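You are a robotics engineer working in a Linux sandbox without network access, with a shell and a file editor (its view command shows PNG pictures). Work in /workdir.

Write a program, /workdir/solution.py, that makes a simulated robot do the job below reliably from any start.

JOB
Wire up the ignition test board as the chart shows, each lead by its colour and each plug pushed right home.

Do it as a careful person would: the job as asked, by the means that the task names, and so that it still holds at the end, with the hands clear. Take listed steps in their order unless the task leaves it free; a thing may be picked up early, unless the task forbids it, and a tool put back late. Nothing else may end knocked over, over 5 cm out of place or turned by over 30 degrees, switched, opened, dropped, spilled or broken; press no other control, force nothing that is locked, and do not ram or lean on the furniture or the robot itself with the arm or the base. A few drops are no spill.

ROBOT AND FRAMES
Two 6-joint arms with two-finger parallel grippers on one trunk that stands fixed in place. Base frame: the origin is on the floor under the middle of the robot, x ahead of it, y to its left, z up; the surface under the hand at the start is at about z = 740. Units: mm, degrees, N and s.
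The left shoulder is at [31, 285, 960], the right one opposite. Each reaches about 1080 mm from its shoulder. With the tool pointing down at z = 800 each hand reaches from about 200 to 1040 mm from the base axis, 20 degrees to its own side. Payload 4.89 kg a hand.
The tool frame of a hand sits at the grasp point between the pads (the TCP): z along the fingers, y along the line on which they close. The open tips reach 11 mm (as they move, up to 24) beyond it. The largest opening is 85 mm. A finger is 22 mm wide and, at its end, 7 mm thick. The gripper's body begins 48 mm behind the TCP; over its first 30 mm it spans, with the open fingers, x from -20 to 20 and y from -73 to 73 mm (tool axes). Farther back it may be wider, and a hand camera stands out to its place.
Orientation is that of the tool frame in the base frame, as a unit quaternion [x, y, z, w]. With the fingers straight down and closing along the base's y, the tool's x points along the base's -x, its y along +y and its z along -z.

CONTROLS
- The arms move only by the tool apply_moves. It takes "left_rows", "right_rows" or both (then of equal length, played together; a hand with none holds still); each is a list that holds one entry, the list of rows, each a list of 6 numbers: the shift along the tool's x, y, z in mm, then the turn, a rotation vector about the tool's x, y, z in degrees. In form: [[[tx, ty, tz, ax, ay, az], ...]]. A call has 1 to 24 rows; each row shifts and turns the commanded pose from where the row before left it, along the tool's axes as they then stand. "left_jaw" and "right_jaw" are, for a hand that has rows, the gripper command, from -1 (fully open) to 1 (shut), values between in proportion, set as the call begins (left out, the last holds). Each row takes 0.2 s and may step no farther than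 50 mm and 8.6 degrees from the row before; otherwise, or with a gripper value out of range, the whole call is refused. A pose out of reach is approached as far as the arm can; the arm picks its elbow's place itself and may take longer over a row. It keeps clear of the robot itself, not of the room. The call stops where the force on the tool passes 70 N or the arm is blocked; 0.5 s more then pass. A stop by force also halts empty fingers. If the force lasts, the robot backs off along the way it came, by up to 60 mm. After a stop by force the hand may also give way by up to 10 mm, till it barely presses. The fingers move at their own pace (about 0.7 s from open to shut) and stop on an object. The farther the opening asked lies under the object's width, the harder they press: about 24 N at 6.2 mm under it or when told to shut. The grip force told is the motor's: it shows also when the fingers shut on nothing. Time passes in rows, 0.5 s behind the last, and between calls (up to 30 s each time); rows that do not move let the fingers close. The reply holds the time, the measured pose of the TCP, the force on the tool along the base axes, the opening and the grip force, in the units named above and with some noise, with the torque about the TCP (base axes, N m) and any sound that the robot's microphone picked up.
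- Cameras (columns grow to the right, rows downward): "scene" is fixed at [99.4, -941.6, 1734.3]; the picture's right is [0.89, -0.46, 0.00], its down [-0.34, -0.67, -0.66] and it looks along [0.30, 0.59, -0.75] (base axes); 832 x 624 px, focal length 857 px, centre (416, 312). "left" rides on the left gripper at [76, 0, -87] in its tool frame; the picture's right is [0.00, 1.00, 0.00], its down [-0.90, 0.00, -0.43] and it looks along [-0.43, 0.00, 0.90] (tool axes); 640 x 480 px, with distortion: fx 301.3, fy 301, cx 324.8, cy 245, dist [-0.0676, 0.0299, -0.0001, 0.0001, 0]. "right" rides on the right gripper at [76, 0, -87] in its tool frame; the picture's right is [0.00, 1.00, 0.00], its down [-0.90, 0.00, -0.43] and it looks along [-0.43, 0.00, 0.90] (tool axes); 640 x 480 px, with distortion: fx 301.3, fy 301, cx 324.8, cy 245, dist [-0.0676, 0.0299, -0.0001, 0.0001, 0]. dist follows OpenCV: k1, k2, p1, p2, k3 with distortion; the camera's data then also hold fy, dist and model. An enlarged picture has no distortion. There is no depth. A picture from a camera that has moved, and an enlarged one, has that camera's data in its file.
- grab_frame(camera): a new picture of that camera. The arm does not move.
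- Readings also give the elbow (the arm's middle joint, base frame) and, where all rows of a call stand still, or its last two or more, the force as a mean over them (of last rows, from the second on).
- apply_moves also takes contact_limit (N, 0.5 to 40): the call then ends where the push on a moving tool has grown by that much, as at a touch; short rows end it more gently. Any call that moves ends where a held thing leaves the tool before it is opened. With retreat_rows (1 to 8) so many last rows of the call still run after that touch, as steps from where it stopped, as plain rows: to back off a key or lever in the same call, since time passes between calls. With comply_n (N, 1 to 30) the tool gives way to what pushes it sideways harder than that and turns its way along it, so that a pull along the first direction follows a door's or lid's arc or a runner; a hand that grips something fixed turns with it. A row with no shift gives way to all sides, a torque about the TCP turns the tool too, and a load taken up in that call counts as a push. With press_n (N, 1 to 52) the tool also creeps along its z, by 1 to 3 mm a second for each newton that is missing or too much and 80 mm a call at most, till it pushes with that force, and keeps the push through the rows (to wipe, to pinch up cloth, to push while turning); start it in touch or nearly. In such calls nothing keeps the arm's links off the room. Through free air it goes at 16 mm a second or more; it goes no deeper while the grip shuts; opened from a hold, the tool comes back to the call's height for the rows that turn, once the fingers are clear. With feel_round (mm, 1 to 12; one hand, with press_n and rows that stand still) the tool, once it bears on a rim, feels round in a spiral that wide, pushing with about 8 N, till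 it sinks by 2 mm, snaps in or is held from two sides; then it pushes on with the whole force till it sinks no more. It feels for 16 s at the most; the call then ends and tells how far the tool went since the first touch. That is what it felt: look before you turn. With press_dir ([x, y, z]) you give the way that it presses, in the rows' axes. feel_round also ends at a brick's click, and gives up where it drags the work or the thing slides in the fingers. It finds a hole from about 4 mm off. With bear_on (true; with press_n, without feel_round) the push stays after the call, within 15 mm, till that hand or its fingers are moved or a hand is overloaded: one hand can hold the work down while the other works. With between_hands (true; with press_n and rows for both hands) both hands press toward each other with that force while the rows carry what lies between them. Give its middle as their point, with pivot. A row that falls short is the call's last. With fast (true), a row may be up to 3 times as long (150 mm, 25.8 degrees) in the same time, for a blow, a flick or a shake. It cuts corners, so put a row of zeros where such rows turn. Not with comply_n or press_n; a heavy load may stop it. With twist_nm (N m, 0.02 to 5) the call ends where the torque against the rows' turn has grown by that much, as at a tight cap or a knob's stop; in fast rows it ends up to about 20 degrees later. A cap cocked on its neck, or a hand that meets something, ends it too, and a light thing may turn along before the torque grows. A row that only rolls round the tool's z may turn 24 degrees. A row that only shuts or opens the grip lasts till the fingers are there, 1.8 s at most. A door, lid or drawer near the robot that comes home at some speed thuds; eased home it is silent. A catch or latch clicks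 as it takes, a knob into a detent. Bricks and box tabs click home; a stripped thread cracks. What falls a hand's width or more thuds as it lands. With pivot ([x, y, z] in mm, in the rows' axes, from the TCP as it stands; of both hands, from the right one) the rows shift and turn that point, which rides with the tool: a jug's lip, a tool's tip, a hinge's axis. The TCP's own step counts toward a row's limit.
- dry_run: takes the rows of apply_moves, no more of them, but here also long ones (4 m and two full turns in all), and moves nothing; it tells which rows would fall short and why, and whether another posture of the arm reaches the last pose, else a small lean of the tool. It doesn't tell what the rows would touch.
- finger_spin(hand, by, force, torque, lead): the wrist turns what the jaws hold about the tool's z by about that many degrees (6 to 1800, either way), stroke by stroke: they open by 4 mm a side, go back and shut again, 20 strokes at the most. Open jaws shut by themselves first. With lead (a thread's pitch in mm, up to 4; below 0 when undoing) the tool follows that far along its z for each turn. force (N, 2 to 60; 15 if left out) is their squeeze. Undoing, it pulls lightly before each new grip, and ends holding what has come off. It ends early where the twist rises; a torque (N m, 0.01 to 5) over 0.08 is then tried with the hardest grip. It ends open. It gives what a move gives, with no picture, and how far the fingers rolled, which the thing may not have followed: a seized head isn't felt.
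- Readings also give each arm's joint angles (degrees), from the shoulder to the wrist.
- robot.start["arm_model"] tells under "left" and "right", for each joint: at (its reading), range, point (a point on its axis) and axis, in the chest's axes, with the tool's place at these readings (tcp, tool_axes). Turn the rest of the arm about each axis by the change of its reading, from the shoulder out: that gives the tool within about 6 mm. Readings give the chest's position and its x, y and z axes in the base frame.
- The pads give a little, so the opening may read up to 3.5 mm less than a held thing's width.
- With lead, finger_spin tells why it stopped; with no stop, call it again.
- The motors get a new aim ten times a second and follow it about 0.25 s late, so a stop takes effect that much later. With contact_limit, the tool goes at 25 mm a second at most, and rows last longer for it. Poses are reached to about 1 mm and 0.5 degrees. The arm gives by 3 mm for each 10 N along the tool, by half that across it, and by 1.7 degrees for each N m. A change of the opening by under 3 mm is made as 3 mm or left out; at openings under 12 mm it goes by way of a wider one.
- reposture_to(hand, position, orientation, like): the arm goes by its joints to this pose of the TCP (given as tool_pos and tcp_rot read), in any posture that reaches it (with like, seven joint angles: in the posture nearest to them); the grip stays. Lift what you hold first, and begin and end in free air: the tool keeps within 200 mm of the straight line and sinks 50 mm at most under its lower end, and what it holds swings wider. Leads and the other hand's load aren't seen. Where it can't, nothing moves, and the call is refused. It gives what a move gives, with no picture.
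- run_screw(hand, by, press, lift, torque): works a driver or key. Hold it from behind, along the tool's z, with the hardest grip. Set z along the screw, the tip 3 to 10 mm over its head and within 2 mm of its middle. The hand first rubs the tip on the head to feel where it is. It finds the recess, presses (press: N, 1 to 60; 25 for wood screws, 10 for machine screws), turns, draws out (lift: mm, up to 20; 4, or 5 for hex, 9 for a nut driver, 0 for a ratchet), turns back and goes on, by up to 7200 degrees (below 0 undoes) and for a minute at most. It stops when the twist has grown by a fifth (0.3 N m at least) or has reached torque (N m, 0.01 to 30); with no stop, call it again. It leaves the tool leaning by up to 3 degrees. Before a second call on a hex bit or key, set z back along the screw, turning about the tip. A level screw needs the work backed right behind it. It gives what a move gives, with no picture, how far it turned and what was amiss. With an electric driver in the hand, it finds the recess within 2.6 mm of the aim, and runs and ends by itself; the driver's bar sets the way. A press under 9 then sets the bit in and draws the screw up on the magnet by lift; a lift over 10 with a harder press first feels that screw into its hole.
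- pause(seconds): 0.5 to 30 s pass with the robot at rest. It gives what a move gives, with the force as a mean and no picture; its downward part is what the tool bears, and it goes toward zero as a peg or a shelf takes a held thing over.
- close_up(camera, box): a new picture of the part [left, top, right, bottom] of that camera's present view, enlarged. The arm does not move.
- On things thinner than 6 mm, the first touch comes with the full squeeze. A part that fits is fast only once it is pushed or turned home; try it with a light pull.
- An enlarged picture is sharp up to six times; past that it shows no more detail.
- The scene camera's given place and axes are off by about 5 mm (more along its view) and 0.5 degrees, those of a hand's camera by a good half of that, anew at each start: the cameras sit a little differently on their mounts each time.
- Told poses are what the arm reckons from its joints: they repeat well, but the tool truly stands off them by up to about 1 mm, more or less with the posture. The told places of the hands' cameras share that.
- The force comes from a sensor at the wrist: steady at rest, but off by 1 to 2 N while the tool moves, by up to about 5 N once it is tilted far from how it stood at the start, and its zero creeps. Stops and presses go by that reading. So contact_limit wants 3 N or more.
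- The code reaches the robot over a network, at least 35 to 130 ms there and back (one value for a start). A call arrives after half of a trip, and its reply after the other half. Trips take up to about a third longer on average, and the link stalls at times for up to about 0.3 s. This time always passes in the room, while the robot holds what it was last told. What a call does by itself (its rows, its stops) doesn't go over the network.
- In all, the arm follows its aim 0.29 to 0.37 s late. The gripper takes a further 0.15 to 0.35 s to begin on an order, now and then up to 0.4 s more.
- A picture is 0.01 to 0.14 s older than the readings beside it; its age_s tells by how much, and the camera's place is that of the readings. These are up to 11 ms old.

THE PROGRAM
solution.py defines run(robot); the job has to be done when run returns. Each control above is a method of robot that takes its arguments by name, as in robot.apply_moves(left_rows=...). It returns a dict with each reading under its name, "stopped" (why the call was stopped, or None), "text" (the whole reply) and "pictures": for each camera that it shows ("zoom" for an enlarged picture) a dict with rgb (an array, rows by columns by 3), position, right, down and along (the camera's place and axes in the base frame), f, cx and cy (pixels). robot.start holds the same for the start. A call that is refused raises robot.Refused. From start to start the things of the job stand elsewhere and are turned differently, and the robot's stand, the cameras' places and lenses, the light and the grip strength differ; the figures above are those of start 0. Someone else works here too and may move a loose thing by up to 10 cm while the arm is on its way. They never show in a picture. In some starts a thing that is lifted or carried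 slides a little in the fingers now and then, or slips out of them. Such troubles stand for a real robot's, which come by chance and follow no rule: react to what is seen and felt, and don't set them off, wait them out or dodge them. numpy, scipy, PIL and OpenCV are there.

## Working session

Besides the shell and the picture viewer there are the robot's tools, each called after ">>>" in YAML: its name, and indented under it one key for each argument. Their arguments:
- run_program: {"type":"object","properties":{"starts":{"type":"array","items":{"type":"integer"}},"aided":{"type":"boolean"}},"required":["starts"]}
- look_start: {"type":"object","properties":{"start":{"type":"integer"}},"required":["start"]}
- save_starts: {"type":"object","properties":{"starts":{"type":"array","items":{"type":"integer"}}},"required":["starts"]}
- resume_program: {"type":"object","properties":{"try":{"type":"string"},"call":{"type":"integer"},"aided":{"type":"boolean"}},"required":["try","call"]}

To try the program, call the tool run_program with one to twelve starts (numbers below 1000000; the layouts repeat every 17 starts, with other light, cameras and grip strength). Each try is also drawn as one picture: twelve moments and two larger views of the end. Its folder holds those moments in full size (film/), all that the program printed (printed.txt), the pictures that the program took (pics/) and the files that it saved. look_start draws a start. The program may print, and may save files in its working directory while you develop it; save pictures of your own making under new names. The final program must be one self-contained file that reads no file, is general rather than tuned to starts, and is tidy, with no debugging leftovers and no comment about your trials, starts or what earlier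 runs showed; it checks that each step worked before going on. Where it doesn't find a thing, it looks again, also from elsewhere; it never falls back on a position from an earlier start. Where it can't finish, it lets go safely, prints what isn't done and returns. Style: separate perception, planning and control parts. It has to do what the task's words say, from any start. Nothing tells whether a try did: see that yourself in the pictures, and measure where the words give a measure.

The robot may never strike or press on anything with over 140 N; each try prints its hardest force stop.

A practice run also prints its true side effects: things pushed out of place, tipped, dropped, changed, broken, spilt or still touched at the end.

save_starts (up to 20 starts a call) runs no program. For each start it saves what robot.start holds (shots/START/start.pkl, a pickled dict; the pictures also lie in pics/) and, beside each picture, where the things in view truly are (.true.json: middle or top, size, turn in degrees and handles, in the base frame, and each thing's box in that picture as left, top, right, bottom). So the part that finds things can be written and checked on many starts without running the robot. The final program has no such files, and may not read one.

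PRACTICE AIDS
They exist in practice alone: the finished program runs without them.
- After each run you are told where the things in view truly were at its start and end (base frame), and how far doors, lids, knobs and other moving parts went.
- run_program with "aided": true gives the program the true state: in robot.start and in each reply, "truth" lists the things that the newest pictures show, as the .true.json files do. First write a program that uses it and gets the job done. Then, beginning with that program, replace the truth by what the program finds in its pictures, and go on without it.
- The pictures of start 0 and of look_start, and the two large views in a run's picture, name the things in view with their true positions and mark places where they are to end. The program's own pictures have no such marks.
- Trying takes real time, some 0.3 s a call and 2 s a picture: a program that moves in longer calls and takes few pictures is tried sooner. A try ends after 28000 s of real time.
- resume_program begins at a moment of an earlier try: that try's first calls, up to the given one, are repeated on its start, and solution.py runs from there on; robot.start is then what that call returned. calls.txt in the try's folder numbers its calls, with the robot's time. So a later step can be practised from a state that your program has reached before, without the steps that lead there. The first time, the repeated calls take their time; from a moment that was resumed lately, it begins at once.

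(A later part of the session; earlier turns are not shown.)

>>> run_program:
  starts: [1,2,3,5,6,8,9,11,13,14,15,16]

```text
start 1: the program ran to its end; ended at 43 s after 23 calls; force stops 0; side effects: none; picture: runs/006_start1/film.png
truly, at the start (base frame, mm): yellow lead middle [378.0, 235.0, 743.0]; yellow plug middle [395.0, 394.0, 746.0], turned 174.0 degrees; yellow plug middle [365.0, 77.0, 746.0], turned -5.0 degrees; black lead middle [367.0, 292.0, 743.0]; black plug middle [379.0, 451.0, 746.0], turned -4.0 degrees; black plug middle [356.0, 133.0, 746.0], turned 180.0 degrees; blue lead middle [345.0, 173.0, 742.0]; blue plug middle [371.0, 331.0, 746.0], turned -10.0 degrees; blue plug middle [319.0, 15.0, 746.0], turned 171.0 degrees; green lead middle [399.0, -175.0, 742.0]; green plug middle [392.0, -15.0, 746.0], turned -177.0 degrees; green plug middle [407.0, -334.0, 746.0], turned -177.0 degrees; red lead middle [305.0, -132.0, 742.0]; red plug middle [265.0, 23.0, 746.0], turned -166.0 degrees; red plug middle [344.0, -287.0, 746.0], turned -166.0 degrees; wiring chart middle [726.0, 98.0, 873.0], turned -86.0 degrees
truly, at the end (base frame, mm): yellow lead middle [378.0, 235.0, 743.0]; yellow plug middle [395.0, 394.0, 746.0], turned 174.0 degrees; yellow plug middle [365.0, 77.0, 746.0], turned -5.0 degrees; black lead middle [367.0, 292.0, 743.0]; black plug middle [379.0, 451.0, 746.0], turned -4.0 degrees; black plug middle [356.0, 133.0, 746.0], turned 180.0 degrees; blue lead middle [345.0, 173.0, 742.0]; blue plug middle [371.0, 331.0, 746.0], turned -10.0 degrees; blue plug middle [319.0, 15.0, 746.0], turned 171.0 degrees; green lead middle [399.0, -175.0, 742.0]; green plug middle [392.0, -15.0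, 746.0], turned -177.0 degrees; green plug middle [407.0, -334.0, 746.0], turned -177.0 degrees; red lead middle [305.0, -132.0, 742.0]; red plug middle [265.0, 23.0, 746.0], turned -166.0 degrees; red plug middle [344.0, -287.0, 746.0], turned -166.0 degrees; scrap tray middle [445.0, 675.0, 754.0], turned -90.0 degrees
left None [-0.4 -0.1  0.1] [ 0.1  0.1 -0.   0.1  0.1  0.1]
right None [0.  0.4 0.1] [ 0.1 -0.  -0.   0.  -0.   0.1]
Board(origin=array([482.88448994, 298.59429851, 785.        ]), yaw=-0.6636280000132473)
right None [-0.5  0.1 -0.1] [ 0.   0.2 -0.1  0.  -0.1  0. ]
left None [ 0.2 -0.5  0.2] [ 0.1  0.1 -0.2 -0.3  0.2  0.2]
left None [-0.2 -0.4 -0.4] [ 0.   0.2 -0.   0.2 -0.  -0.1]
left None [ 0.3 -0.1 -0.3] [ 0.   0.2 -0.1 -0.1 -0.1 -0.2]
left None [0.5 0.1 0.3] [-0.1  0.  -0.   0.  -0.1  0.1]
left None [-0.3  0.   0.4] [ 0.2  0.3 -0.2 -0.   0.   0.3]
right None [-0.2  0.1 -0. ] [ 0.1  0.1 -0.2 -0.1  0.1 -0. ]
right None [-0.5  0.5  0.2] [-0.   0.2  0.   0.  -0.1  0.1]
right None [-0.1  0.4 -0.5] [ 0.   0.3 -0.2 -0.2 -0.1  0.3]
right None [ 0.   0.2 -0.4] [ 0.   0.1  0.  -0.  -0.1  0. ]
right None [-0.9  0.3  0.3] [-0.1 -0.1  0.1  0.1 -0.2 -0.1]
Board(origin=array([482.3964507 , 300.77523228, 784.45145512]), yaw=np.float64(-0.08039874988951254)) {'left': 29, 'right': 23} {'left': Mount(shift=array([0.43058501, 0.70259001, 1.84817082]), turn=array([0.12019517, 0.25318157, 0.13388825]), white=array([1.0756516, 1.       , 0.869894 ], dtype=float32)), 'right': Mount(shift=array([ 1.87987187,  2.65741823, -1.933961  ]), turn=array([-0.2158203 , -0.14404057,  0.1500167 ]), white=array([1.0487589, 1.       , 0.8925804], dtype=float32))}

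start 2: the program ran to its end; ended at 42 s after 23 calls; force stops 0; side effects: none; picture: runs/006_start2/film.png
truly, at the start (base frame, mm): yellow lead middle [332.0, 117.0, 742.0]; yellow plug middle [336.0, 277.0, 746.0], turned -2.0 degrees; yellow plug middle [329.0, -43.0, 746.0], turned 179.0 degrees; black lead middle [368.0, 216.0, 743.0]; black plug middle [378.0, 375.0, 746.0], turned -180.0 degrees; black plug middle [357.0, 57.0, 746.0], turned -3.0 degrees; blue lead middle [355.0, 273.0, 742.0]; blue plug middle [326.0, 427.0, 746.0], turned -173.0 degrees; blue plug middle [379.0, 118.0, 746.0], turned 2.0 degrees; green lead middle [279.0, -94.0, 743.0]; green plug middle [297.0, 62.0, 746.0], turned -12.0 degrees; green plug middle [273.0, -252.0, 746.0], turned 178.0 degrees; red lead middle [302.0, -172.0, 742.0]; red plug middle [302.0, -14.0, 746.0], turned 176.0 degrees; red plug middle [308.0, -331.0, 746.0], turned -178.0 degrees; wiring chart middle [714.0, -96.0, 873.0], turned -87.0 degrees
truly, at the end (base frame, mm): yellow lead middle [332.0, 117.0, 742.0]; yellow plug middle [336.0, 277.0, 746.0], turned -2.0 degrees; yellow plug middle [329.0, -43.0, 746.0], turned 179.0 degrees; black lead middle [368.0, 216.0, 743.0]; black plug middle [378.0, 375.0, 746.0], turned -180.0 degrees; black plug middle [357.0, 57.0, 746.0], turned -3.0 degrees; blue lead middle [355.0, 273.0, 742.0]; blue plug middle [326.0, 427.0, 746.0], turned -173.0 degrees; blue plug middle [379.0, 118.0, 746.0], turned 2.0 degrees; green lead middle [279.0, -94.0, 743.0]; green plug middle [297.0, 62.0, 746.0], turned -12.0 degrees; green plug middle [273.0, -252.0, 746.0], turned 178.0 degrees; red lead middle [302.0, -172.0, 742.0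]; red plug middle [302.0, -14.0, 746.0], turned 176.0 degrees; red plug middle [308.0, -331.0, 746.0], turned -178.0 degrees; scrap tray middle [445.0, 675.0, 754.0], turned -90.0 degrees
left None [-0.2  0.3  0.1] [ 0.   0.  -0.1 -0.1  0.   0. ]
right None [-0.3  0.4 -0.5] [-0. -0. -0.  0. -0. -0.]
Board(origin=array([483.17679141, 299.7981678 , 785.        ]), yaw=-0.3102198480676748)
right None [-0.5 -0.1 -0.1] [-0.   0.2 -0.1  0.  -0.1 -0.1]
left None [-0.   0.2  0.5] [-0.2 -0.1 -0.1 -0.4 -0.3  0. ]
left None [ 0.2  0.2 -0.1] [-0.2  0.4 -0.2 -0.2 -0.2 -0.4]
left None [-0.4 -0.  -0.4] [-0.   0.2 -0.2 -0.2 -0.   0.1]
left None [ 0.  -0.   0.4] [-0.  -0.   0.   0.1 -0.   0. ]
left None [-0.7  0.  -0.1] [ 0.   0.2 -0.1 -0.  -0.2 -0.1]
right None [-0.5 -0.1  0.1] [ 0.1 -0.1 -0.1 -0.3  0.1 -0. ]
right None [-0.5  0.2 -0.4] [ 0.1  0.2 -0.1  0.1  0.1 -0.1]
right None [-0.3  0.   0.1] [-0.   0.3 -0.4 -0.6 -0.1  0.2]
right None [ 0.1 -0.   0.1] [-0.1  0.  -0.1 -0.1 -0.   0.2]
right None [-0.9  0.   0.5] [ 0.1  0.2 -0.1 -0.   0.1  0.1]
Board(origin=array([480.1763417 , 300.11286276, 783.56043783]), yaw=np.float64(0.12402030720663243)) {'left': 30, 'right': 30} {'left': Mount(shift=array([-1.61111536, -0.93358087, -1.47039788]), turn=array([ 0.21558099,  0.43121681, -0.11920918]), white=array([1.1043363 , 1.        , 0.82909954], dtype=float32)), 'right': Mount(shift=array([-0.33431313,  0.27941563,  2.07264634]), turn=array([ 0.01075662,  0.06700815, -0.09781246]), white=array([1.1158456 , 1.        , 0.84602755], dtype=float32))}

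start 3: the program ran to its end; ended at 42 s after 23 calls; force stops 0; side effects: none; picture: runs/006_start3/film.png
truly, at the start (base frame, mm): yellow lead middle [417.0, 157.0, 742.0]; yellow plug middle [420.0, 317.0, 746.0], turned 179.0 degrees; yellow plug middle [414.0, -3.0, 746.0], turned 179.0 degrees; black lead middle [360.0, 272.0, 742.0]; black plug middle [344.0, 431.0, 746.0], turned -174.0 degrees; black plug middle [376.0, 113.0, 746.0], turned -174.0 degrees; blue lead middle [317.0, 179.0, 742.0]; blue plug middle [287.0, 336.0, 746.0], turned -169.0 degrees; blue plug middle [349.0, 22.0, 746.0], turned -169.0 degrees; green lead middle [424.0, -255.0, 742.0]; green plug middle [412.0, -95.0, 746.0], turned -176.0 degrees; green plug middle [435.0, -415.0, 746.0], turned -176.0 degrees; red lead middle [258.0, -147.0, 742.0]; red plug middle [289.0, 10.0, 746.0], turned 169.0 degrees; red plug middle [228.0, -304.0, 746.0], turned 169.0 degrees; wiring chart middle [735.0, -89.0, 873.0], turned -87.0 degrees
truly, at the end (base frame, mm): yellow lead middle [417.0, 157.0, 742.0]; yellow plug middle [420.0, 317.0, 746.0], turned 179.0 degrees; yellow plug middle [414.0, -3.0, 746.0], turned 179.0 degrees; black lead middle [360.0, 272.0, 742.0]; black plug middle [344.0, 431.0, 746.0], turned -174.0 degrees; black plug middle [376.0, 113.0, 746.0], turned -174.0 degrees; blue lead middle [317.0, 179.0, 742.0]; blue plug middle [287.0, 336.0, 746.0], turned -169.0 degrees; blue plug middle [349.0, 22.0, 746.0], turned -169.0 degrees; green lead middle [424.0, -255.0, 742.0]; green plug middle [412.0, -95.0, 746.0], turned -176.0 degrees; green plug middle [435.0, -415.0, 746.0], turned -176.0 degrees; red lead middle [258.0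, -147.0, 742.0]; red plug middle [289.0, 10.0, 746.0], turned 169.0 degrees; red plug middle [228.0, -304.0, 746.0], turned 169.0 degrees; base gasket middle [320.0, -708.0, 760.0], turned -90.0 degrees
left None [ 0.2 -0.2 -0.1] [-0.   0.  -0.   0.1  0.  -0. ]
right None [-0.3 -0.1 -0.4] [0.  0.  0.  0.  0.  0.1]
Board(origin=array([477.3, 301.1, 785. ]), yaw=0.3083458465494999)
right None [ 0.3  0.1 -0.1] [ 0.1  0.2 -0.1  0.1 -0.1  0.1]
left None [ 0.5 -0.5  0.4] [ 0.1  0.1 -0.1  0.3  0.1  0.2]
left None [ 0.4 -0.3 -0.2] [ 0.   0.3 -0.   0.2 -0.2  0.1]
left None [0.4 0.1 0.2] [-0.  -0.   0.   0.3 -0.1 -0. ]
left None [0.9 0.1 0.3] [ 0.1  0.  -0.   0.2  0.1  0.3]
left None [-0.2 -0.2 -0.4] [ 0.2  0.3 -0.1  0.1 -0.1  0.3]
right None [-0.4  0.2  0.7] [ 0.2 -0.1 -0.2 -0.5  0.3  0.3]
right None [-0.5  0.4  0.2] [ 0.   0.1 -0.1 -0.  -0.   0.1]
right None [-0.5 -0.4 -0.2] [ 0.1  0.2 -0.  -0.   0.2  0.2]
right None [-0.  -0.1  0. ] [ 0.   0.1 -0.1 -0.3  0.1  0.3]
right None [-0.4  0.1  0.5] [ 0.   0.3 -0.2 -0.2 -0.1  0. ]
Board(origin=array([480.01839628, 300.4054852 , 783.50490678]), yaw=np.float64(0.2201225156514881)) {'left': 31, 'right': 21} {'left': Mount(shift=array([-1.81376652,  1.79832633, -1.18258984]), turn=array([-0.18272815,  0.0190608 , -0.00610698]), white=array([1.1045388, 1.       , 0.861033 ], dtype=float32)), 'right': Mount(shift=array([ 1.12727239, -1.60260545,  7.73620917]), turn=array([-0.32691671,  0.05306629, -0.29093586]), white=array([1.103726 , 1.       , 0.8824605], dtype=float32))}

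start 5: the program ran to its end; ended at 44 s after 23 calls; force stops 0; side effects: none; picture: runs/006_start5/film.png
truly, at the start (base frame, mm): yellow lead middle [372.0, 202.0, 742.0]; yellow plug middle [357.0, 361.0, 746.0], turned -175.0 degrees; yellow plug middle [385.0, 44.0, 746.0], turned -176.0 degrees; black lead middle [391.0, 253.0, 744.0]; black plug middle [411.0, 411.0, 746.0], turned -2.0 degrees; black plug middle [325.0, 113.0, 746.0], turned 144.0 degrees; blue lead middle [312.0, 269.0, 742.0]; blue plug middle [348.0, 425.0, 746.0], turned 167.0 degrees; blue plug middle [276.0, 113.0, 746.0], turned 167.0 degrees; green lead middle [300.0, -145.0, 743.0]; green plug middle [341.0, 11.0, 746.0], turned -12.0 degrees; green plug middle [269.0, -302.0, 746.0], turned 179.0 degrees; red lead middle [290.0, -180.0, 742.0]; red plug middle [262.0, -25.0, 746.0], turned -172.0 degrees; red plug middle [313.0, -335.0, 746.0], turned -1.0 degrees; wiring chart middle [757.0, -44.0, 873.0], turned -90.0 degrees
truly, at the end (base frame, mm): yellow lead middle [372.0, 202.0, 742.0]; yellow plug middle [357.0, 361.0, 746.0], turned -175.0 degrees; yellow plug middle [385.0, 44.0, 746.0], turned -176.0 degrees; black lead middle [391.0, 253.0, 744.0]; black plug middle [411.0, 411.0, 746.0], turned -2.0 degrees; black plug middle [325.0, 113.0, 746.0], turned 144.0 degrees; blue lead middle [312.0, 269.0, 742.0]; blue plug middle [348.0, 425.0, 746.0], turned 167.0 degrees; blue plug middle [276.0, 113.0, 746.0], turned 167.0 degrees; green lead middle [300.0, -145.0, 743.0]; green plug middle [341.0, 11.0, 746.0], turned -12.0 degrees; green plug middle [269.0, -302.0, 746.0], turned 179.0 degrees; red lead middle [290.0, -180.0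, 742.0]; red plug middle [262.0, -25.0, 746.0], turned -172.0 degrees; red plug middle [313.0, -335.0, 746.0], turned -1.0 degrees; scrap tray middle [445.0, 675.0, 754.0], turned -90.0 degrees
left None [-0.4 -0.5 -0.1] [ 0.1  0.1 -0.1  0.1  0.   0.1]
right None [-0.1 -0.3 -0.3] [-0.1 -0.1  0.  -0.  -0.1 -0.1]
Board(origin=array([481.3, 301.4, 785. ]), yaw=-0.28462032162431683)
right None [ 0.1  0.3 -0.2] [-0.   0.2 -0.1  0.1 -0.1 -0. ]
left None [-0.4 -0.2 -0. ] [ 0.1 -0.  -0.2 -0.4  0.   0.2]
left None [-0.  -0.5  0.4] [ 0.   0.1 -0.1  0.  -0.1  0.1]
left None [-0.8  0.2 -0.5] [ 0.1  0.2 -0.1 -0.1  0.1  0.2]
left None [-0.5 -0.4 -0.4] [ 0.  -0.  -0.  -0.  -0.   0.1]
left None [-0.9 -0.4 -0.4] [-0.   0.2 -0.  -0.  -0.3  0.1]
right None [-0.1  0.7  0.7] [ 0.1  0.  -0.1 -0.2  0.   0.1]
right None [0.2 0.5 0. ] [ 0.1  0.2 -0.1  0.3 -0.1  0.1]
right None [ 0.2 -0.2  0. ] [-0.1 -0.  -0.1  0.  -0.1 -0.2]
right None [0.4 0.1 0.5] [-0.1 -0.1  0.1  0.  -0.3 -0.1]
right None [-0.6  0.6  0.4] [ 0.   0.1 -0.1 -0.1 -0.2  0.1]
Board(origin=array([482.19013557, 300.16706929, 784.07612624]), yaw=np.float64(-0.21426527055621714)) {'left': 31, 'right': 28} {'left': Mount(shift=array([-0.61817558,  1.60535299,  0.94846509]), turn=array([ 0.17170049, -0.11761286, -0.01599755]), white=array([1.0414271 , 1.        , 0.88727057], dtype=float32)), 'right': Mount(shift=array([0.6827378 , 1.03270749, 0.39800668]), turn=array([-0.12555187,  0.26152029, -0.27994336]), white=array([1.0538027, 1.       , 0.8771083], dtype=float32))}

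start 6: the program ran to its end; ended at 43 s after 23 calls; force stops 0; side effects: none; picture: runs/006_start6/film.png
truly, at the start (base frame, mm): yellow lead middle [313.0, 99.0, 744.0]; yellow plug middle [287.0, 254.0, 746.0], turned -177.0 degrees; yellow plug middle [339.0, -56.0, 746.0], turned 3.0 degrees; black lead middle [348.0, 258.0, 742.0]; black plug middle [323.0, 416.0, 746.0], turned -171.0 degrees; black plug middle [373.0, 100.0, 746.0], turned -171.0 degrees; blue lead middle [287.0, 147.0, 743.0]; blue plug middle [238.0, 297.0, 746.0], turned -167.0 degrees; blue plug middle [368.0, 9.0, 746.0], turned -24.0 degrees; green lead middle [404.0, -276.0, 742.0]; green plug middle [370.0, -120.0, 746.0], turned -167.0 degrees; green plug middle [440.0, -432.0, 746.0], turned -167.0 degrees; red lead middle [308.0, -243.0, 742.0]; red plug middle [297.0, -83.0, 746.0], turned -176.0 degrees; red plug middle [319.0, -403.0, 746.0], turned -176.0 degrees; wiring chart middle [752.0, -70.0, 873.0], turned -85.0 degrees
truly, at the end (base frame, mm): yellow lead middle [313.0, 99.0, 744.0]; yellow plug middle [287.0, 254.0, 746.0], turned -177.0 degrees; yellow plug middle [339.0, -56.0, 746.0], turned 3.0 degrees; black lead middle [348.0, 258.0, 742.0]; black plug middle [323.0, 416.0, 746.0], turned -171.0 degrees; black plug middle [373.0, 100.0, 746.0], turned -171.0 degrees; blue lead middle [287.0, 147.0, 743.0]; blue plug middle [238.0, 297.0, 746.0], turned -167.0 degrees; blue plug middle [368.0, 9.0, 746.0], turned -24.0 degrees; green lead middle [404.0, -276.0, 742.0]; green plug middle [370.0, -120.0, 746.0], turned -167.0 degrees; green plug middle [440.0, -432.0, 746.0], turned -167.0 degrees; red lead middle [308.0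, -243.0, 742.0]; red plug middle [297.0, -83.0, 746.0], turned -176.0 degrees; red plug middle [319.0, -403.0, 746.0], turned -176.0 degrees; base gasket middle [320.0, -708.0, 760.0], turned -90.0 degrees
left None [-0.4 -0.4  0.2] [ 0.2  0.1 -0.1 -0.   0.   0.2]
right None [ 0.3 -0.2 -0.5] [-0.  -0.  -0.1 -0.  -0.  -0.1]
Board(origin=array([481.52594661, 298.39633719, 785.        ]), yaw=-0.31654804727301666)
right None [-0.2  0.   0. ] [ 0.1  0.2 -0.1  0.1 -0.   0.1]
left None [-0.2 -0.2  0.3] [ 0.1  0.  -0.2 -0.3  0.2  0.3]
left None [ 0.3 -0.5  0.2] [ 0.   0.3 -0.3 -0.2 -0.1 -0.1]
left None [-0.3 -0.4 -0.2] [-0.   0.1 -0.2 -0.3 -0.2  0.1]
left None [-0.1 -0.4 -0.1] [0.1 0.1 0.  0.1 0.  0.1]
left None [-0.1 -0.3  0.5] [ 0.2  0.3 -0.2 -0.2 -0.1  0.2]
right None [-0.4 -1.  -0.1] [-0.1 -0.1  0.2  0.2  0.  -0.1]
right None [ 0.1 -0.8  0.1] [-0.1  0.1 -0.2 -0.1  0.2  0. ]
right None [ 0.6 -0.5  0. ] [-0.1  0.2 -0.3 -0.3 -0.   0.1]
right None [-0.3 -0.7 -0.2] [ 0.  -0.2  0.1  0.1  0.2  0.2]
right None [-0.2 -0.7  0. ] [-0.3  0.1 -0.1 -0.1 -0.4 -0.1]
Board(origin=array([481.98693738, 299.35203907, 784.70944382]), yaw=np.float64(-0.12287263462035754)) {'left': 24, 'right': 28} {'left': Mount(shift=array([1.27443254, 0.12499073, 0.71299606]), turn=array([-0.00160341,  0.06554111,  0.34930013]), white=array([1.0994709 , 1.        , 0.86971986], dtype=float32)), 'right': Mount(shift=array([ 0.53754349,  2.27364954, -2.70447733]), turn=array([-0.01632164, -0.22963645, -0.15313376]), white=array([1.0333383, 1.       , 0.9058939], dtype=float32))}

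start 8: the program ran to its end; ended at 44 s after 23 calls; force stops 0; side effects: none; picture: runs/006_start8/film.png
truly, at the start (base frame, mm): yellow lead middle [427.0, 251.0, 742.0]; yellow plug middle [451.0, 410.0, 746.0], turned 171.0 degrees; yellow plug middle [403.0, 93.0, 746.0], turned 171.0 degrees; black lead middle [273.0, 102.0, 742.0]; black plug middle [299.0, 260.0, 746.0], turned 171.0 degrees; black plug middle [247.0, -56.0, 746.0], turned 171.0 degrees; blue lead middle [341.0, 194.0, 742.0]; blue plug middle [349.0, 354.0, 746.0], turned 177.0 degrees; blue plug middle [333.0, 34.0, 746.0], turned 177.0 degrees; green lead middle [400.0, -209.0, 742.0]; green plug middle [398.0, -50.0, 746.0], turned -179.0 degrees; green plug middle [403.0, -370.0, 746.0], turned -179.0 degrees; red lead middle [349.0, -200.0, 742.0]; red plug middle [358.0, -40.0, 746.0], turned 177.0 degrees; red plug middle [341.0, -360.0, 746.0], turned 177.0 degrees; wiring chart middle [711.0, -70.0, 873.0], turned -89.0 degrees
truly, at the end (base frame, mm): yellow lead middle [427.0, 251.0, 742.0]; yellow plug middle [451.0, 410.0, 746.0], turned 171.0 degrees; yellow plug middle [403.0, 93.0, 746.0], turned 171.0 degrees; black lead middle [273.0, 102.0, 742.0]; black plug middle [299.0, 260.0, 746.0], turned 171.0 degrees; black plug middle [247.0, -56.0, 746.0], turned 171.0 degrees; blue lead middle [341.0, 194.0, 742.0]; blue plug middle [349.0, 354.0, 746.0], turned 177.0 degrees; blue plug middle [333.0, 34.0, 746.0], turned 177.0 degrees; green lead middle [400.0, -209.0, 742.0]; green plug middle [398.0, -50.0, 746.0], turned -179.0 degrees; green plug middle [403.0, -370.0, 746.0], turned -179.0 degrees; red lead middle [349.0,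 -200.0, 742.0]; red plug middle [358.0, -40.0, 746.0], turned 177.0 degrees; red plug middle [341.0, -360.0, 746.0], turned 177.0 degrees; base gasket middle [320.0, -708.0, 760.0], turned -90.0 degrees
left None [-0.3 -0.1  0. ] [ 0.2  0.1 -0.   0.  -0.   0.2]
right None [-0.5 -0.2 -0.5] [ 0.  -0.1  0.1  0.1 -0.1 -0.1]
Board(origin=array([479.03143983, 300.37941284, 785.        ]), yaw=1.0398884782110827)
right None [-0.6 -0.1 -0.1] [-0.1  0.1  0.   0.1 -0.2 -0.2]
left None [-0.   0.6  0.3] [-0.3 -0.1  0.2  0.2 -0.4 -0.4]
left None [0.  0.  0.5] [ 0.1  0.1 -0.1 -0.   0.1 -0.1]
left None [ 0.5 -0.  -0.2] [ 0.1  0.2 -0.2 -0.1  0.2 -0.1]
left None [-0.   0.3  0.2] [ 0.   0.  -0.   0.   0.   0.2]
left None [ 0.  -0.1  0.2] [ 0.   0.1 -0.1  0.1 -0.2  0.1]
right None [ 0.2  0.3 -0.3] [0.2 0.2 0.1 0.4 0.2 0. ]
right None [-0.3  0.3  0. ] [-0.   0.2  0.   0.1 -0.1 -0.2]
right None [-0.1  0.4 -0.2] [-0.   0.1 -0.2 -0.3 -0.1  0.2]
right None [0.  0.8 0. ] [ 0.1 -0.1  0.1  0.3  0.1  0.3]
right None [-1.2  0.8  0. ] [ 0.1 -0.1  0.1  0.1  0.   0.1]
Board(origin=array([480.30092132, 300.75423718, 784.07803104]), yaw=np.float64(0.1730174782066575)) {'left': 30, 'right': 26} {'left': Mount(shift=array([-0.13273283, -0.14951393,  1.7500244 ]), turn=array([0.15277998, 0.06952533, 0.01993029]), white=array([1.1118109 , 1.        , 0.84095216], dtype=float32)), 'right': Mount(shift=array([ 0.79237457, -4.85321739, -7.60157651]), turn=array([ 0.25224934,  0.11815685, -0.23924149]), white=array([1.1182544 , 1.        , 0.85223454], dtype=float32))}

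start 9: the program ran to its end; ended at 44 s after 23 calls; force stops 0; side effects: none; picture: runs/006_start9/film.png
truly, at the start (base frame, mm): yellow lead middle [460.0, 54.0, 742.0]; yellow plug middle [452.0, 214.0, 746.0], turned -177.0 degrees; yellow plug middle [468.0, -105.0, 746.0], turned -177.0 degrees; black lead middle [361.0, 145.0, 742.0]; black plug middle [349.0, 304.0, 746.0], turned -176.0 degrees; black plug middle [374.0, -15.0, 746.0], turned -176.0 degrees; blue lead middle [308.0, 85.0, 742.0]; blue plug middle [295.0, 245.0, 746.0], turned -175.0 degrees; blue plug middle [321.0, -74.0, 746.0], turned -175.0 degrees; green lead middle [392.0, -293.0, 743.0]; green plug middle [385.0, -135.0, 746.0], turned 1.0 degrees; green plug middle [396.0, -452.0, 746.0], turned 177.0 degrees; red lead middle [404.0, -336.0, 742.0]; red plug middle [450.0, -182.0, 746.0], turned 164.0 degrees; red plug middle [356.0, -489.0, 746.0], turned -18.0 degrees; wiring chart middle [789.0, -216.0, 873.0], turned -96.0 degrees
truly, at the end (base frame, mm): yellow lead middle [460.0, 54.0, 742.0]; yellow plug middle [452.0, 214.0, 746.0], turned -177.0 degrees; yellow plug middle [468.0, -105.0, 746.0], turned -177.0 degrees; black lead middle [361.0, 145.0, 742.0]; black plug middle [349.0, 304.0, 746.0], turned -176.0 degrees; black plug middle [374.0, -15.0, 746.0], turned -176.0 degrees; blue lead middle [308.0, 85.0, 742.0]; blue plug middle [295.0, 245.0, 746.0], turned -175.0 degrees; blue plug middle [321.0, -74.0, 746.0], turned -175.0 degrees; green lead middle [392.0, -293.0, 743.0]; green plug middle [385.0, -135.0, 746.0], turned 1.0 degrees; green plug middle [396.0, -452.0, 746.0], turned 177.0 degrees; red lead middle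 [404.0, -336.0, 742.0]; red plug middle [450.0, -182.0, 746.0], turned 164.0 degrees; red plug middle [356.0, -489.0, 746.0], turned -18.0 degrees; scrap tray middle [495.0, 575.0, 754.0], turned -90.0 degrees
left None [-0.4 -0.1 -1. ] [-0.1 -0.1  0.1  0.1 -0.1 -0.1]
right None [ 0.1 -0.1  0.3] [-0.   0.1 -0.1  0.   0.   0. ]
Board(origin=array([531.395308  , 199.49948702, 785.        ]), yaw=-0.19905807407920406)
right None [-0.3  0.1 -0.2] [-0.   0.1 -0.   0.1 -0.1 -0. ]
left None [-0.4  0.3 -0.4] [ 0.   0.1  0.1  0.1 -0.   0. ]
left None [-0.7 -0.2  0.1] [ 0.   0.1  0.   0.1 -0.1 -0.1]
left None [-0.4 -0.4 -0.5] [0.  0.1 0.  0.2 0.  0. ]
left None [ 0.  -0.5 -0.9] [0.  0.1 0.  0.2 0.  0.2]
left None [ 0.2  0.3 -0.6] [ 0.1  0.3 -0.1  0.2  0.   0.3]
right None [-0.1 -0.5 -0.2] [ 0.   0.  -0.2 -0.5  0.1 -0.1]
right None [ 0.  -0.  -0.2] [ 0.1  0.3 -0.2 -0.   0.1 -0.1]
right None [-0.2 -0.  -0.2] [ 0.   0.2 -0.2 -0.1  0.1  0.2]
right None [0.1 0.1 0.3] [-0.1 -0.1  0.   0.1 -0.1 -0.3]
right None [-0.3  0.1  0.1] [-0.1  0.3 -0.3 -0.3 -0.2 -0.3]
Board(origin=array([529.86277036, 199.21782209, 784.807992  ]), yaw=np.float64(0.13961921367584443)) {'left': 30, 'right': 28} {'left': Mount(shift=array([-1.0256124 , -0.21361588,  0.96749219]), turn=array([ 0.15017991,  0.0217018 , -0.05537417]), white=array([1.0690653, 1.       , 0.9005913], dtype=float32)), 'right': Mount(shift=array([ 0.86623097,  4.4990015 , -2.69788298]), turn=array([ 0.45720356, -0.08828904, -0.11821117]), white=array([1.1029761 , 1.        , 0.88510585], dtype=float32))}

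start 11: the program ran to its end; ended at 42 s after 23 calls; force stops 0; side effects: none; picture: runs/006_start11/film.png
truly, at the start (base frame, mm): yellow lead middle [392.0, 175.0, 742.0]; yellow plug middle [420.0, 333.0, 746.0], turned 170.0 degrees; yellow plug middle [364.0, 18.0, 746.0], turned 170.0 degrees; black lead middle [233.0, 82.0, 742.0]; black plug middle [228.0, 242.0, 746.0], turned -178.0 degrees; black plug middle [238.0, -78.0, 746.0], turned -178.0 degrees; blue lead middle [246.0, 246.0, 742.0]; blue plug middle [254.0, 405.0, 746.0], turned 177.0 degrees; blue plug middle [247.0, 85.0, 746.0], turned 2.0 degrees; green lead middle [365.0, -208.0, 742.0]; green plug middle [397.0, -51.0, 746.0], turned 168.0 degrees; green plug middle [332.0, -365.0, 746.0], turned 168.0 degrees; red lead middle [269.0, -221.0, 742.0]; red plug middle [312.0, -67.0, 746.0], turned 164.0 degrees; red plug middle [226.0, -375.0, 746.0], turned 165.0 degrees; wiring chart middle [732.0, 78.0, 873.0], turned -96.0 degrees
truly, at the end (base frame, mm): yellow lead middle [392.0, 175.0, 742.0]; yellow plug middle [420.0, 333.0, 746.0], turned 170.0 degrees; yellow plug middle [364.0, 18.0, 746.0], turned 170.0 degrees; black lead middle [233.0, 82.0, 742.0]; black plug middle [228.0, 242.0, 746.0], turned -178.0 degrees; black plug middle [238.0, -78.0, 746.0], turned -178.0 degrees; blue lead middle [246.0, 246.0, 742.0]; blue plug middle [254.0, 405.0, 746.0], turned 177.0 degrees; blue plug middle [247.0, 85.0, 746.0], turned 2.0 degrees; green lead middle [365.0, -208.0, 742.0]; green plug middle [397.0, -51.0, 746.0], turned 168.0 degrees; green plug middle [332.0, -365.0, 746.0], turned 168.0 degrees; red lead middle [269.0, -221.0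, 742.0]; red plug middle [312.0, -67.0, 746.0], turned 164.0 degrees; red plug middle [226.0, -375.0, 746.0], turned 165.0 degrees; scrap tray middle [445.0, 675.0, 754.0], turned -90.0 degrees
left None [ 0.4  0.  -0.2] [-0.   0.1 -0.1 -0.1 -0.   0.1]
right None [ 0.1  0.1 -0.4] [-0.   0.1 -0.1 -0.  -0.  -0. ]
Board(origin=array([482.23344631, 299.29924849, 785.        ]), yaw=-0.19867755356233374)
right None [-0.5 -0.1 -0.3] [-0.   0.2 -0.1  0.1 -0.1 -0.1]
left None [-0.6 -0.  -0.2] [ 0.2  0.1 -0.2 -0.3  0.2  0.2]
left None [-0.4  0.4  0.4] [-0.1  0.  -0.  -0.2 -0.1 -0.1]
left None [-0.8 -0.   0. ] [ 0.1  0.3 -0.4 -0.6  0.   0.5]
left None [-0.5  0.  -0.4] [-0.  -0.   0.1  0.2  0.  -0.1]
left None [-0.4  0.   0.3] [ 0.1  0.2 -0.2 -0.2 -0.2  0.1]
right None [-0.2  0.5  0.5] [ 0.2  0.  -0.3 -0.4  0.3  0.4]
right None [-0.3  0.2  0.3] [-0.1  0.   0.   0.1 -0.2 -0.2]
right None [0.  0.2 0.1] [-0.   0.2 -0.5 -0.6 -0.   0.1]
right None [0.2 0.1 0.1] [-0.1 -0.  -0.  -0.1 -0.2 -0. ]
right None [-0.9  0.5  0.6] [ 0.1  0.1 -0.2 -0.2 -0.1  0.2]
Board(origin=array([479.74069952, 299.76205347, 784.07284173]), yaw=np.float64(0.16049054581602365)) {'left': 33, 'right': 23} {'left': Mount(shift=array([ 0.18111206, -0.4511972 , -3.20108046]), turn=array([0.10111336, 0.11674766, 0.1692115 ]), white=array([1.0965533 , 1.        , 0.89362097], dtype=float32)), 'right': Mount(shift=array([0.3157039 , 0.18720255, 0.92956207]), turn=array([ 0.05264458, -0.07567464,  0.06561169]), white=array([1.0779535 , 1.        , 0.91128755], dtype=float32))}

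start 13: the program ran to its end; ended at 42 s after 23 calls; force stops 0; side effects: none; picture: runs/006_start13/film.png
truly, at the start (base frame, mm): yellow lead middle [352.0, 101.0, 742.0]; yellow plug middle [375.0, 259.0, 746.0], turned -9.0 degrees; yellow plug middle [328.0, -57.0, 746.0], turned 172.0 degrees; black lead middle [334.0, 242.0, 744.0]; black plug middle [370.0, 397.0, 746.0], turned -14.0 degrees; black plug middle [297.0, 87.0, 746.0], turned 166.0 degrees; blue lead middle [307.0, 179.0, 742.0]; blue plug middle [270.0, 329.0, 746.0], turned 5.0 degrees; blue plug middle [350.0, 30.0, 749.0], turned 175.0 degrees; green lead middle [378.0, -157.0, 742.0]; green plug middle [387.0, 3.0, 746.0], turned 177.0 degrees; green plug middle [369.0, -316.0, 746.0], turned 177.0 degrees; red lead middle [318.0, -300.0, 742.0]; red plug middle [341.0, -142.0, 746.0], turned 172.0 degrees; red plug middle [295.0, -458.0, 746.0], turned 172.0 degrees; wiring chart middle [754.0, -63.0, 873.0], turned -98.0 degrees
truly, at the end (base frame, mm): yellow lead middle [352.0, 101.0, 742.0]; yellow plug middle [375.0, 259.0, 746.0], turned -9.0 degrees; yellow plug middle [328.0, -57.0, 746.0], turned 172.0 degrees; black lead middle [334.0, 242.0, 744.0]; black plug middle [370.0, 397.0, 746.0], turned -14.0 degrees; black plug middle [297.0, 87.0, 746.0], turned 166.0 degrees; blue lead middle [307.0, 179.0, 742.0]; blue plug middle [270.0, 329.0, 746.0], turned 5.0 degrees; blue plug middle [350.0, 30.0, 749.0], turned 175.0 degrees; green lead middle [378.0, -157.0, 742.0]; green plug middle [387.0, 3.0, 746.0], turned 177.0 degrees; green plug middle [369.0, -316.0, 746.0], turned 177.0 degrees; red lead middle [318.0, -300.0, 742.0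]; red plug middle [341.0, -142.0, 746.0], turned 172.0 degrees; red plug middle [295.0, -458.0, 746.0], turned 172.0 degrees; scrap tray middle [445.0, 675.0, 754.0], turned -90.0 degrees
left None [-0.4  0.1 -0.2] [ 0.1  0.  -0.   0.1  0.   0.1]
right None [0.3 0.2 0.5] [-0.2 -0.  -0.2 -0.2 -0.1 -0.3]
Board(origin=array([481.98388233, 301.79706657, 785.        ]), yaw=-0.341652357931963)
right None [-0.9  0.2 -0.2] [-0.   0.2 -0.1 -0.1 -0.1 -0.1]
left None [ 0.1  0.4 -1. ] [ 0.1  0.1 -0.2 -0.2  0.2  0.3]
left None [ 0.3  0.1 -0.5] [ 0.   0.3 -0.1  0.4 -0.  -0.1]
left None [ 0.   0.2 -0.9] [-0.1  0.2 -0.   0.1 -0.1  0.1]
left None [-0.   0.2 -0.9] [ 0.   0.2 -0.  -0.   0.  -0.1]
left None [-0.4 -0.6 -0.7] [ 0.2  0.2  0.   0.2 -0.2  0.1]
right None [-0.4  0.3 -0. ] [ 0.   0.  -0.1 -0.   0.1 -0.1]
right None [0.3 0.4 0.1] [-0.2  0.2 -0.1  0.1 -0.2 -0.2]
right None [0.  0.5 0.1] [ 0.1  0.1 -0.2 -0.   0.1  0.1]
right None [-0.2  0.   0.4] [ 0.  -0.2  0.1  0.2  0.   0.3]
right None [-1.   0.1  0.3] [-0.1  0.1 -0.1  0.  -0.2  0.2]
Board(origin=array([482.93837903, 300.22508421, 784.42932117]), yaw=np.float64(-0.3504424083601954)) {'left': 23, 'right': 27} {'left': Mount(shift=array([-1.69134476, -0.50789308,  6.10149425]), turn=array([-0.0255056 , -0.25027582,  0.28964073]), white=array([1.1175001, 1.       , 0.8341259], dtype=float32)), 'right': Mount(shift=array([-1.07209335,  1.41175756, -6.61436296]), turn=array([-0.26491656, -0.12384035,  0.13338125]), white=array([1.0864632 , 1.        , 0.86199087], dtype=float32))}

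start 14: the program ran to its end; ended at 42 s after 23 calls; force stops 0; side effects: none; picture: runs/006_start14/film.png
truly, at the start (base frame, mm): yellow lead middle [423.0, 81.0, 742.0]; yellow plug middle [422.0, 241.0, 746.0], turned -180.0 degrees; yellow plug middle [423.0, -79.0, 746.0], turned -180.0 degrees; black lead middle [324.0, 200.0, 742.0]; black plug middle [290.0, 354.0, 746.0], turned -169.0 degrees; black plug middle [348.0, 45.0, 746.0], turned -179.0 degrees; blue lead middle [323.0, 241.0, 743.0]; blue plug middle [352.0, 398.0, 746.0], turned -10.0 degrees; blue plug middle [296.0, 83.0, 746.0], turned 175.0 degrees; green lead middle [358.0, -209.0, 742.0]; green plug middle [323.0, -53.0, 746.0], turned -167.0 degrees; green plug middle [394.0, -365.0, 746.0], turned -167.0 degrees; red lead middle [417.0, -137.0, 742.0]; red plug middle [416.0, 23.0, 746.0], turned -180.0 degrees; red plug middle [419.0, -296.0, 746.0], turned -180.0 degrees; wiring chart middle [729.0, -67.0, 873.0], turned -96.0 degrees
truly, at the end (base frame, mm): yellow lead middle [423.0, 81.0, 742.0]; yellow plug middle [422.0, 241.0, 746.0], turned -180.0 degrees; yellow plug middle [423.0, -79.0, 746.0], turned -180.0 degrees; black lead middle [324.0, 200.0, 742.0]; black plug middle [290.0, 354.0, 746.0], turned -169.0 degrees; black plug middle [348.0, 45.0, 746.0], turned -179.0 degrees; blue lead middle [323.0, 241.0, 743.0]; blue plug middle [352.0, 398.0, 746.0], turned -10.0 degrees; blue plug middle [296.0, 83.0, 746.0], turned 175.0 degrees; green lead middle [358.0, -209.0, 742.0]; green plug middle [323.0, -53.0, 746.0], turned -167.0 degrees; green plug middle [394.0, -365.0, 746.0], turned -167.0 degrees; red lead middle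 [417.0, -137.0, 742.0]; red plug middle [416.0, 23.0, 746.0], turned -180.0 degrees; red plug middle [419.0, -296.0, 746.0], turned -180.0 degrees; scrap tray middle [445.0, 675.0, 754.0], turned -90.0 degrees
left None [0.1 0.1 0. ] [ 0.1  0.  -0.   0.1  0.1  0.1]
right None [-0.2 -0.3  0.1] [ 0.  -0.1 -0.  -0.  -0.   0. ]
Board(origin=array([478.6, 301.7, 785. ]), yaw=0.5208563745019461)
right None [-0.4  0.4 -0.6] [ 0.   0.1 -0.   0.1 -0.1 -0. ]
left None [-0.2 -0.  -0.1] [ 0.2  0.1 -0.   0.1  0.2  0.2]
left None [0.2 0.  0.2] [-0.   0.2 -0.2 -0.2  0.1 -0.3]
left None [ 0.  -0.1 -0.2] [ 0.1  0.2 -0.1 -0.1  0.1  0.1]
left None [0.1 0.4 0. ] [-0.1 -0.   0.   0.1  0.   0. ]
left None [-0.4  0.1  0.1] [ 0.   0.2 -0.1 -0.  -0.2  0.1]
right None [-0.  -0.1  0.4] [-0.1 -0.1 -0.1 -0.2 -0.1 -0.3]
right None [-0.  -0.4  0.5] [-0.1  0.1  0.   0.1 -0.1 -0.1]
right None [-0.4 -0.5 -0.2] [ 0.   0.2 -0.  -0.1  0.1  0.1]
right None [-0.5  0.  -0.1] [-0.  -0.1  0.1 -0.  -0.  -0.1]
right None [-1.1 -0.5  0. ] [-0.2  0.1 -0.1 -0.1 -0.2 -0.4]
Board(origin=array([480.00517118, 300.21530585, 783.40811854]), yaw=np.float64(0.11918419766670946)) {'left': 27, 'right': 26} {'left': Mount(shift=array([-2.6127436 , -0.06089456, -3.58726394]), turn=array([-0.20388156,  0.00039215,  0.17596402]), white=array([1.074439  , 1.        , 0.87264717], dtype=float32)), 'right': Mount(shift=array([ 0.11531872, -2.72334484,  1.3627903 ]), turn=array([-0.02684772, -0.01271243,  0.1273546 ]), white=array([1.0598605 , 1.        , 0.89110506], dtype=float32))}

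start 15: the program ran to its end; ended at 43 s after 23 calls; force stops 0; side effects: none; picture: runs/006_start15/film.png
truly, at the start (base frame, mm): yellow lead middle [396.0, 156.0, 742.0]; yellow plug middle [404.0, 316.0, 746.0], turned 177.0 degrees; yellow plug middle [387.0, -4.0, 746.0], turned 177.0 degrees; black lead middle [347.0, 263.0, 742.0]; black plug middle [341.0, 423.0, 746.0], turned -178.0 degrees; black plug middle [353.0, 103.0, 746.0], turned -178.0 degrees; blue lead middle [264.0, 234.0, 742.0]; blue plug middle [303.0, 389.0, 746.0], turned 166.0 degrees; blue plug middle [225.0, 79.0, 746.0], turned 166.0 degrees; green lead middle [334.0, -144.0, 742.0]; green plug middle [287.0, 8.0, 746.0], turned -163.0 degrees; green plug middle [382.0, -297.0, 746.0], turned -163.0 degrees; red lead middle [317.0, -291.0, 742.0]; red plug middle [261.0, -141.0, 746.0], turned -160.0 degrees; red plug middle [372.0, -442.0, 746.0], turned -160.0 degrees; wiring chart middle [741.0, -27.0, 873.0], turned -91.0 degrees
truly, at the end (base frame, mm): yellow lead middle [396.0, 156.0, 742.0]; yellow plug middle [404.0, 316.0, 746.0], turned 177.0 degrees; yellow plug middle [387.0, -4.0, 746.0], turned 177.0 degrees; black lead middle [347.0, 263.0, 742.0]; black plug middle [341.0, 423.0, 746.0], turned -178.0 degrees; black plug middle [353.0, 103.0, 746.0], turned -178.0 degrees; blue lead middle [264.0, 234.0, 742.0]; blue plug middle [303.0, 389.0, 746.0], turned 166.0 degrees; blue plug middle [225.0, 79.0, 746.0], turned 166.0 degrees; green lead middle [334.0, -144.0, 742.0]; green plug middle [287.0, 8.0, 746.0], turned -163.0 degrees; green plug middle [382.0, -297.0, 746.0], turned -163.0 degrees; red lead middle [317.0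, -291.0, 742.0]; red plug middle [261.0, -141.0, 746.0], turned -160.0 degrees; red plug middle [372.0, -442.0, 746.0], turned -160.0 degrees; scrap tray middle [445.0, 675.0, 754.0], turned -90.0 degrees
left None [-0.2  0.3  0. ] [ 0.   0.1 -0.   0.   0.1 -0.1]
right None [-0.6 -0.7 -0.2] [ 0.1 -0.1  0.1  0.1  0.  -0. ]
Board(origin=array([481.43563813, 301.99989178, 785.        ]), yaw=-0.09142935778801586)
right None [-0.7 -0.3 -0.4] [-0.1  0.1 -0.   0.1 -0.1 -0.1]
left None [ 0.  -0.  -0.2] [0.1 0.1 0.1 0.2 0.1 0.2]
left None [ 0.1 -0.   0.4] [ 0.   0.1 -0.1  0.1 -0.1  0.1]
left None [ 0.2  0.4 -0.3] [0.1 0.  0.  0.1 0.2 0.1]
left None [ 0.3 -0.2 -0.1] [0.1 0.  0.1 0.2 0.  0.1]
left None [-0.5 -0.7  0.2] [ 0.   0.1 -0.  -0.1 -0.2  0.1]
right None [-0.2  0.3  0.2] [ 0.1 -0.   0.   0.1  0.  -0.2]
right None [ 0.  -0.  -0.4] [-0.   0.3 -0.3 -0.2  0.1 -0. ]
right None [-0.2 -0.1  0. ] [ 0.1  0.   0.   0.1  0.1 -0.1]
right None [ 0.  -0.8 -0.5] [-0.1 -0.1  0.2  0.1  0.  -0.1]
right None [-0.9 -0.6 -0.2] [-0.2  0.1 -0.  -0.  -0.2 -0.2]
Board(origin=array([480.22737344, 300.26339906, 783.97334693]), yaw=np.float64(0.13103494217549785)) {'left': 30, 'right': 23} {'left': Mount(shift=array([ 0.69347521,  0.01905538, -5.16589224]), turn=array([ 0.05668088, -0.36632289, -0.03367222]), white=array([1.106702 , 1.       , 0.8348244], dtype=float32)), 'right': Mount(shift=array([-1.58150928, -0.73215732,  0.33071955]), turn=array([-0.2299868 ,  0.04168408, -0.03228121]), white=array([1.0864613 , 1.        , 0.85156995], dtype=float32))}

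start 16: the program ran to its end; ended at 43 s after 23 calls; force stops 0; side effects: none; picture: runs/006_start16/film.png
truly, at the start (base frame, mm): yellow lead middle [455.0, 134.0, 742.0]; yellow plug middle [457.0, 289.0, 746.0], turned -13.0 degrees; yellow plug middle [455.0, -20.0, 746.0], turned 170.0 degrees; black lead middle [466.0, 229.0, 744.0]; black plug middle [519.0, 380.0, 746.0], turned -17.0 degrees; black plug middle [409.0, 80.0, 746.0], turned 159.0 degrees; blue lead middle [357.0, 209.0, 742.0]; blue plug middle [332.0, 367.0, 746.0], turned -171.0 degrees; blue plug middle [382.0, 51.0, 746.0], turned -171.0 degrees; green lead middle [470.0, -311.0, 742.0]; green plug middle [470.0, -152.0, 746.0], turned -180.0 degrees; green plug middle [471.0, -471.0, 746.0], turned -180.0 degrees; red lead middle [359.0, -304.0, 742.0]; red plug middle [385.0, -146.0, 746.0], turned 171.0 degrees; red plug middle [333.0, -462.0, 746.0], turned 171.0 degrees; wiring chart middle [817.0, -97.0, 873.0], turned -90.0 degrees
truly, at the end (base frame, mm): yellow lead middle [455.0, 134.0, 742.0]; yellow plug middle [457.0, 289.0, 746.0], turned -13.0 degrees; yellow plug middle [455.0, -20.0, 746.0], turned 170.0 degrees; black lead middle [466.0, 229.0, 744.0]; black plug middle [519.0, 380.0, 746.0], turned -17.0 degrees; black plug middle [409.0, 80.0, 746.0], turned 159.0 degrees; blue lead middle [357.0, 209.0, 742.0]; blue plug middle [332.0, 367.0, 746.0], turned -171.0 degrees; blue plug middle [382.0, 51.0, 746.0], turned -171.0 degrees; green lead middle [470.0, -311.0, 742.0]; green plug middle [470.0, -152.0, 746.0], turned -180.0 degrees; green plug middle [471.0, -471.0, 746.0], turned -180.0 degrees; red lead middle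 [359.0, -304.0, 742.0]; red plug middle [385.0, -146.0, 746.0], turned 171.0 degrees; red plug middle [333.0, -462.0, 746.0], turned 171.0 degrees; scrap tray middle [545.0, 625.0, 754.0], turned -90.0 degrees
left None [-0.1  0.2 -0.4] [ 0.1  0.  -0.1  0.1  0.   0.1]
right None [ 0.  -0.4 -0.3] [ 0.1 -0.1  0.1  0.1 -0.  -0. ]
Board(origin=array([579.5, 250.8, 785. ]), yaw=0.0)
right None [ 0.   0.2 -0.1] [-0.   0.1  0.   0.2 -0.1 -0. ]
left None [-0.4 -0.  -0.4] [-0.1  0.  -0.1 -0.3 -0.2 -0.1]
left None [ 0.3 -0.5 -0.1] [ 0.2  0.1 -0.1  0.1  0.2  0.4]
left None [ 0.1  0.2 -0.2] [ 0.1  0.2 -0.2 -0.2  0.3  0.2]
left None [-0.  -0.2  0.5] [-0.1  0.  -0.  -0.  -0.2 -0.1]
left None [ 0.  -0.6  0.1] [ 0.1  0.2 -0.1 -0.  -0.1  0.4]
right None [-0.5 -0.1  0.2] [-0.  -0.1 -0.  -0.3 -0.1  0. ]
right None [0.1 0.4 0.1] [-0.   0.2 -0.2 -0.2 -0.1  0.2]
right None [0.4 0.  0. ] [-0.1  0.1 -0.1 -0.  -0.2  0. ]
right None [0.7 0.1 0.2] [-0.1  0.  -0.2 -0.1 -0.1 -0.1]
right None [ 0.3  0.6 -0.1] [ 0.1  0.3 -0.2 -0.2  0.  -0.1]
Board(origin=array([579.28579161, 249.14936488, 784.11047219]), yaw=np.float64(0.24857458854102515)) {'left': 29, 'right': 23} {'left': Mount(shift=array([-0.06006645,  0.4590859 , -2.48475472]), turn=array([-0.14898339,  0.49673413, -0.24934289]), white=array([1.0642482, 1.       , 0.8868578], dtype=float32)), 'right': Mount(shift=array([-2.09539426,  1.23991688,  1.10730229]), turn=array([ 0.06941595,  0.03544947, -0.30614912]), white=array([1.1081686 , 1.        , 0.85993886], dtype=float32))}
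```

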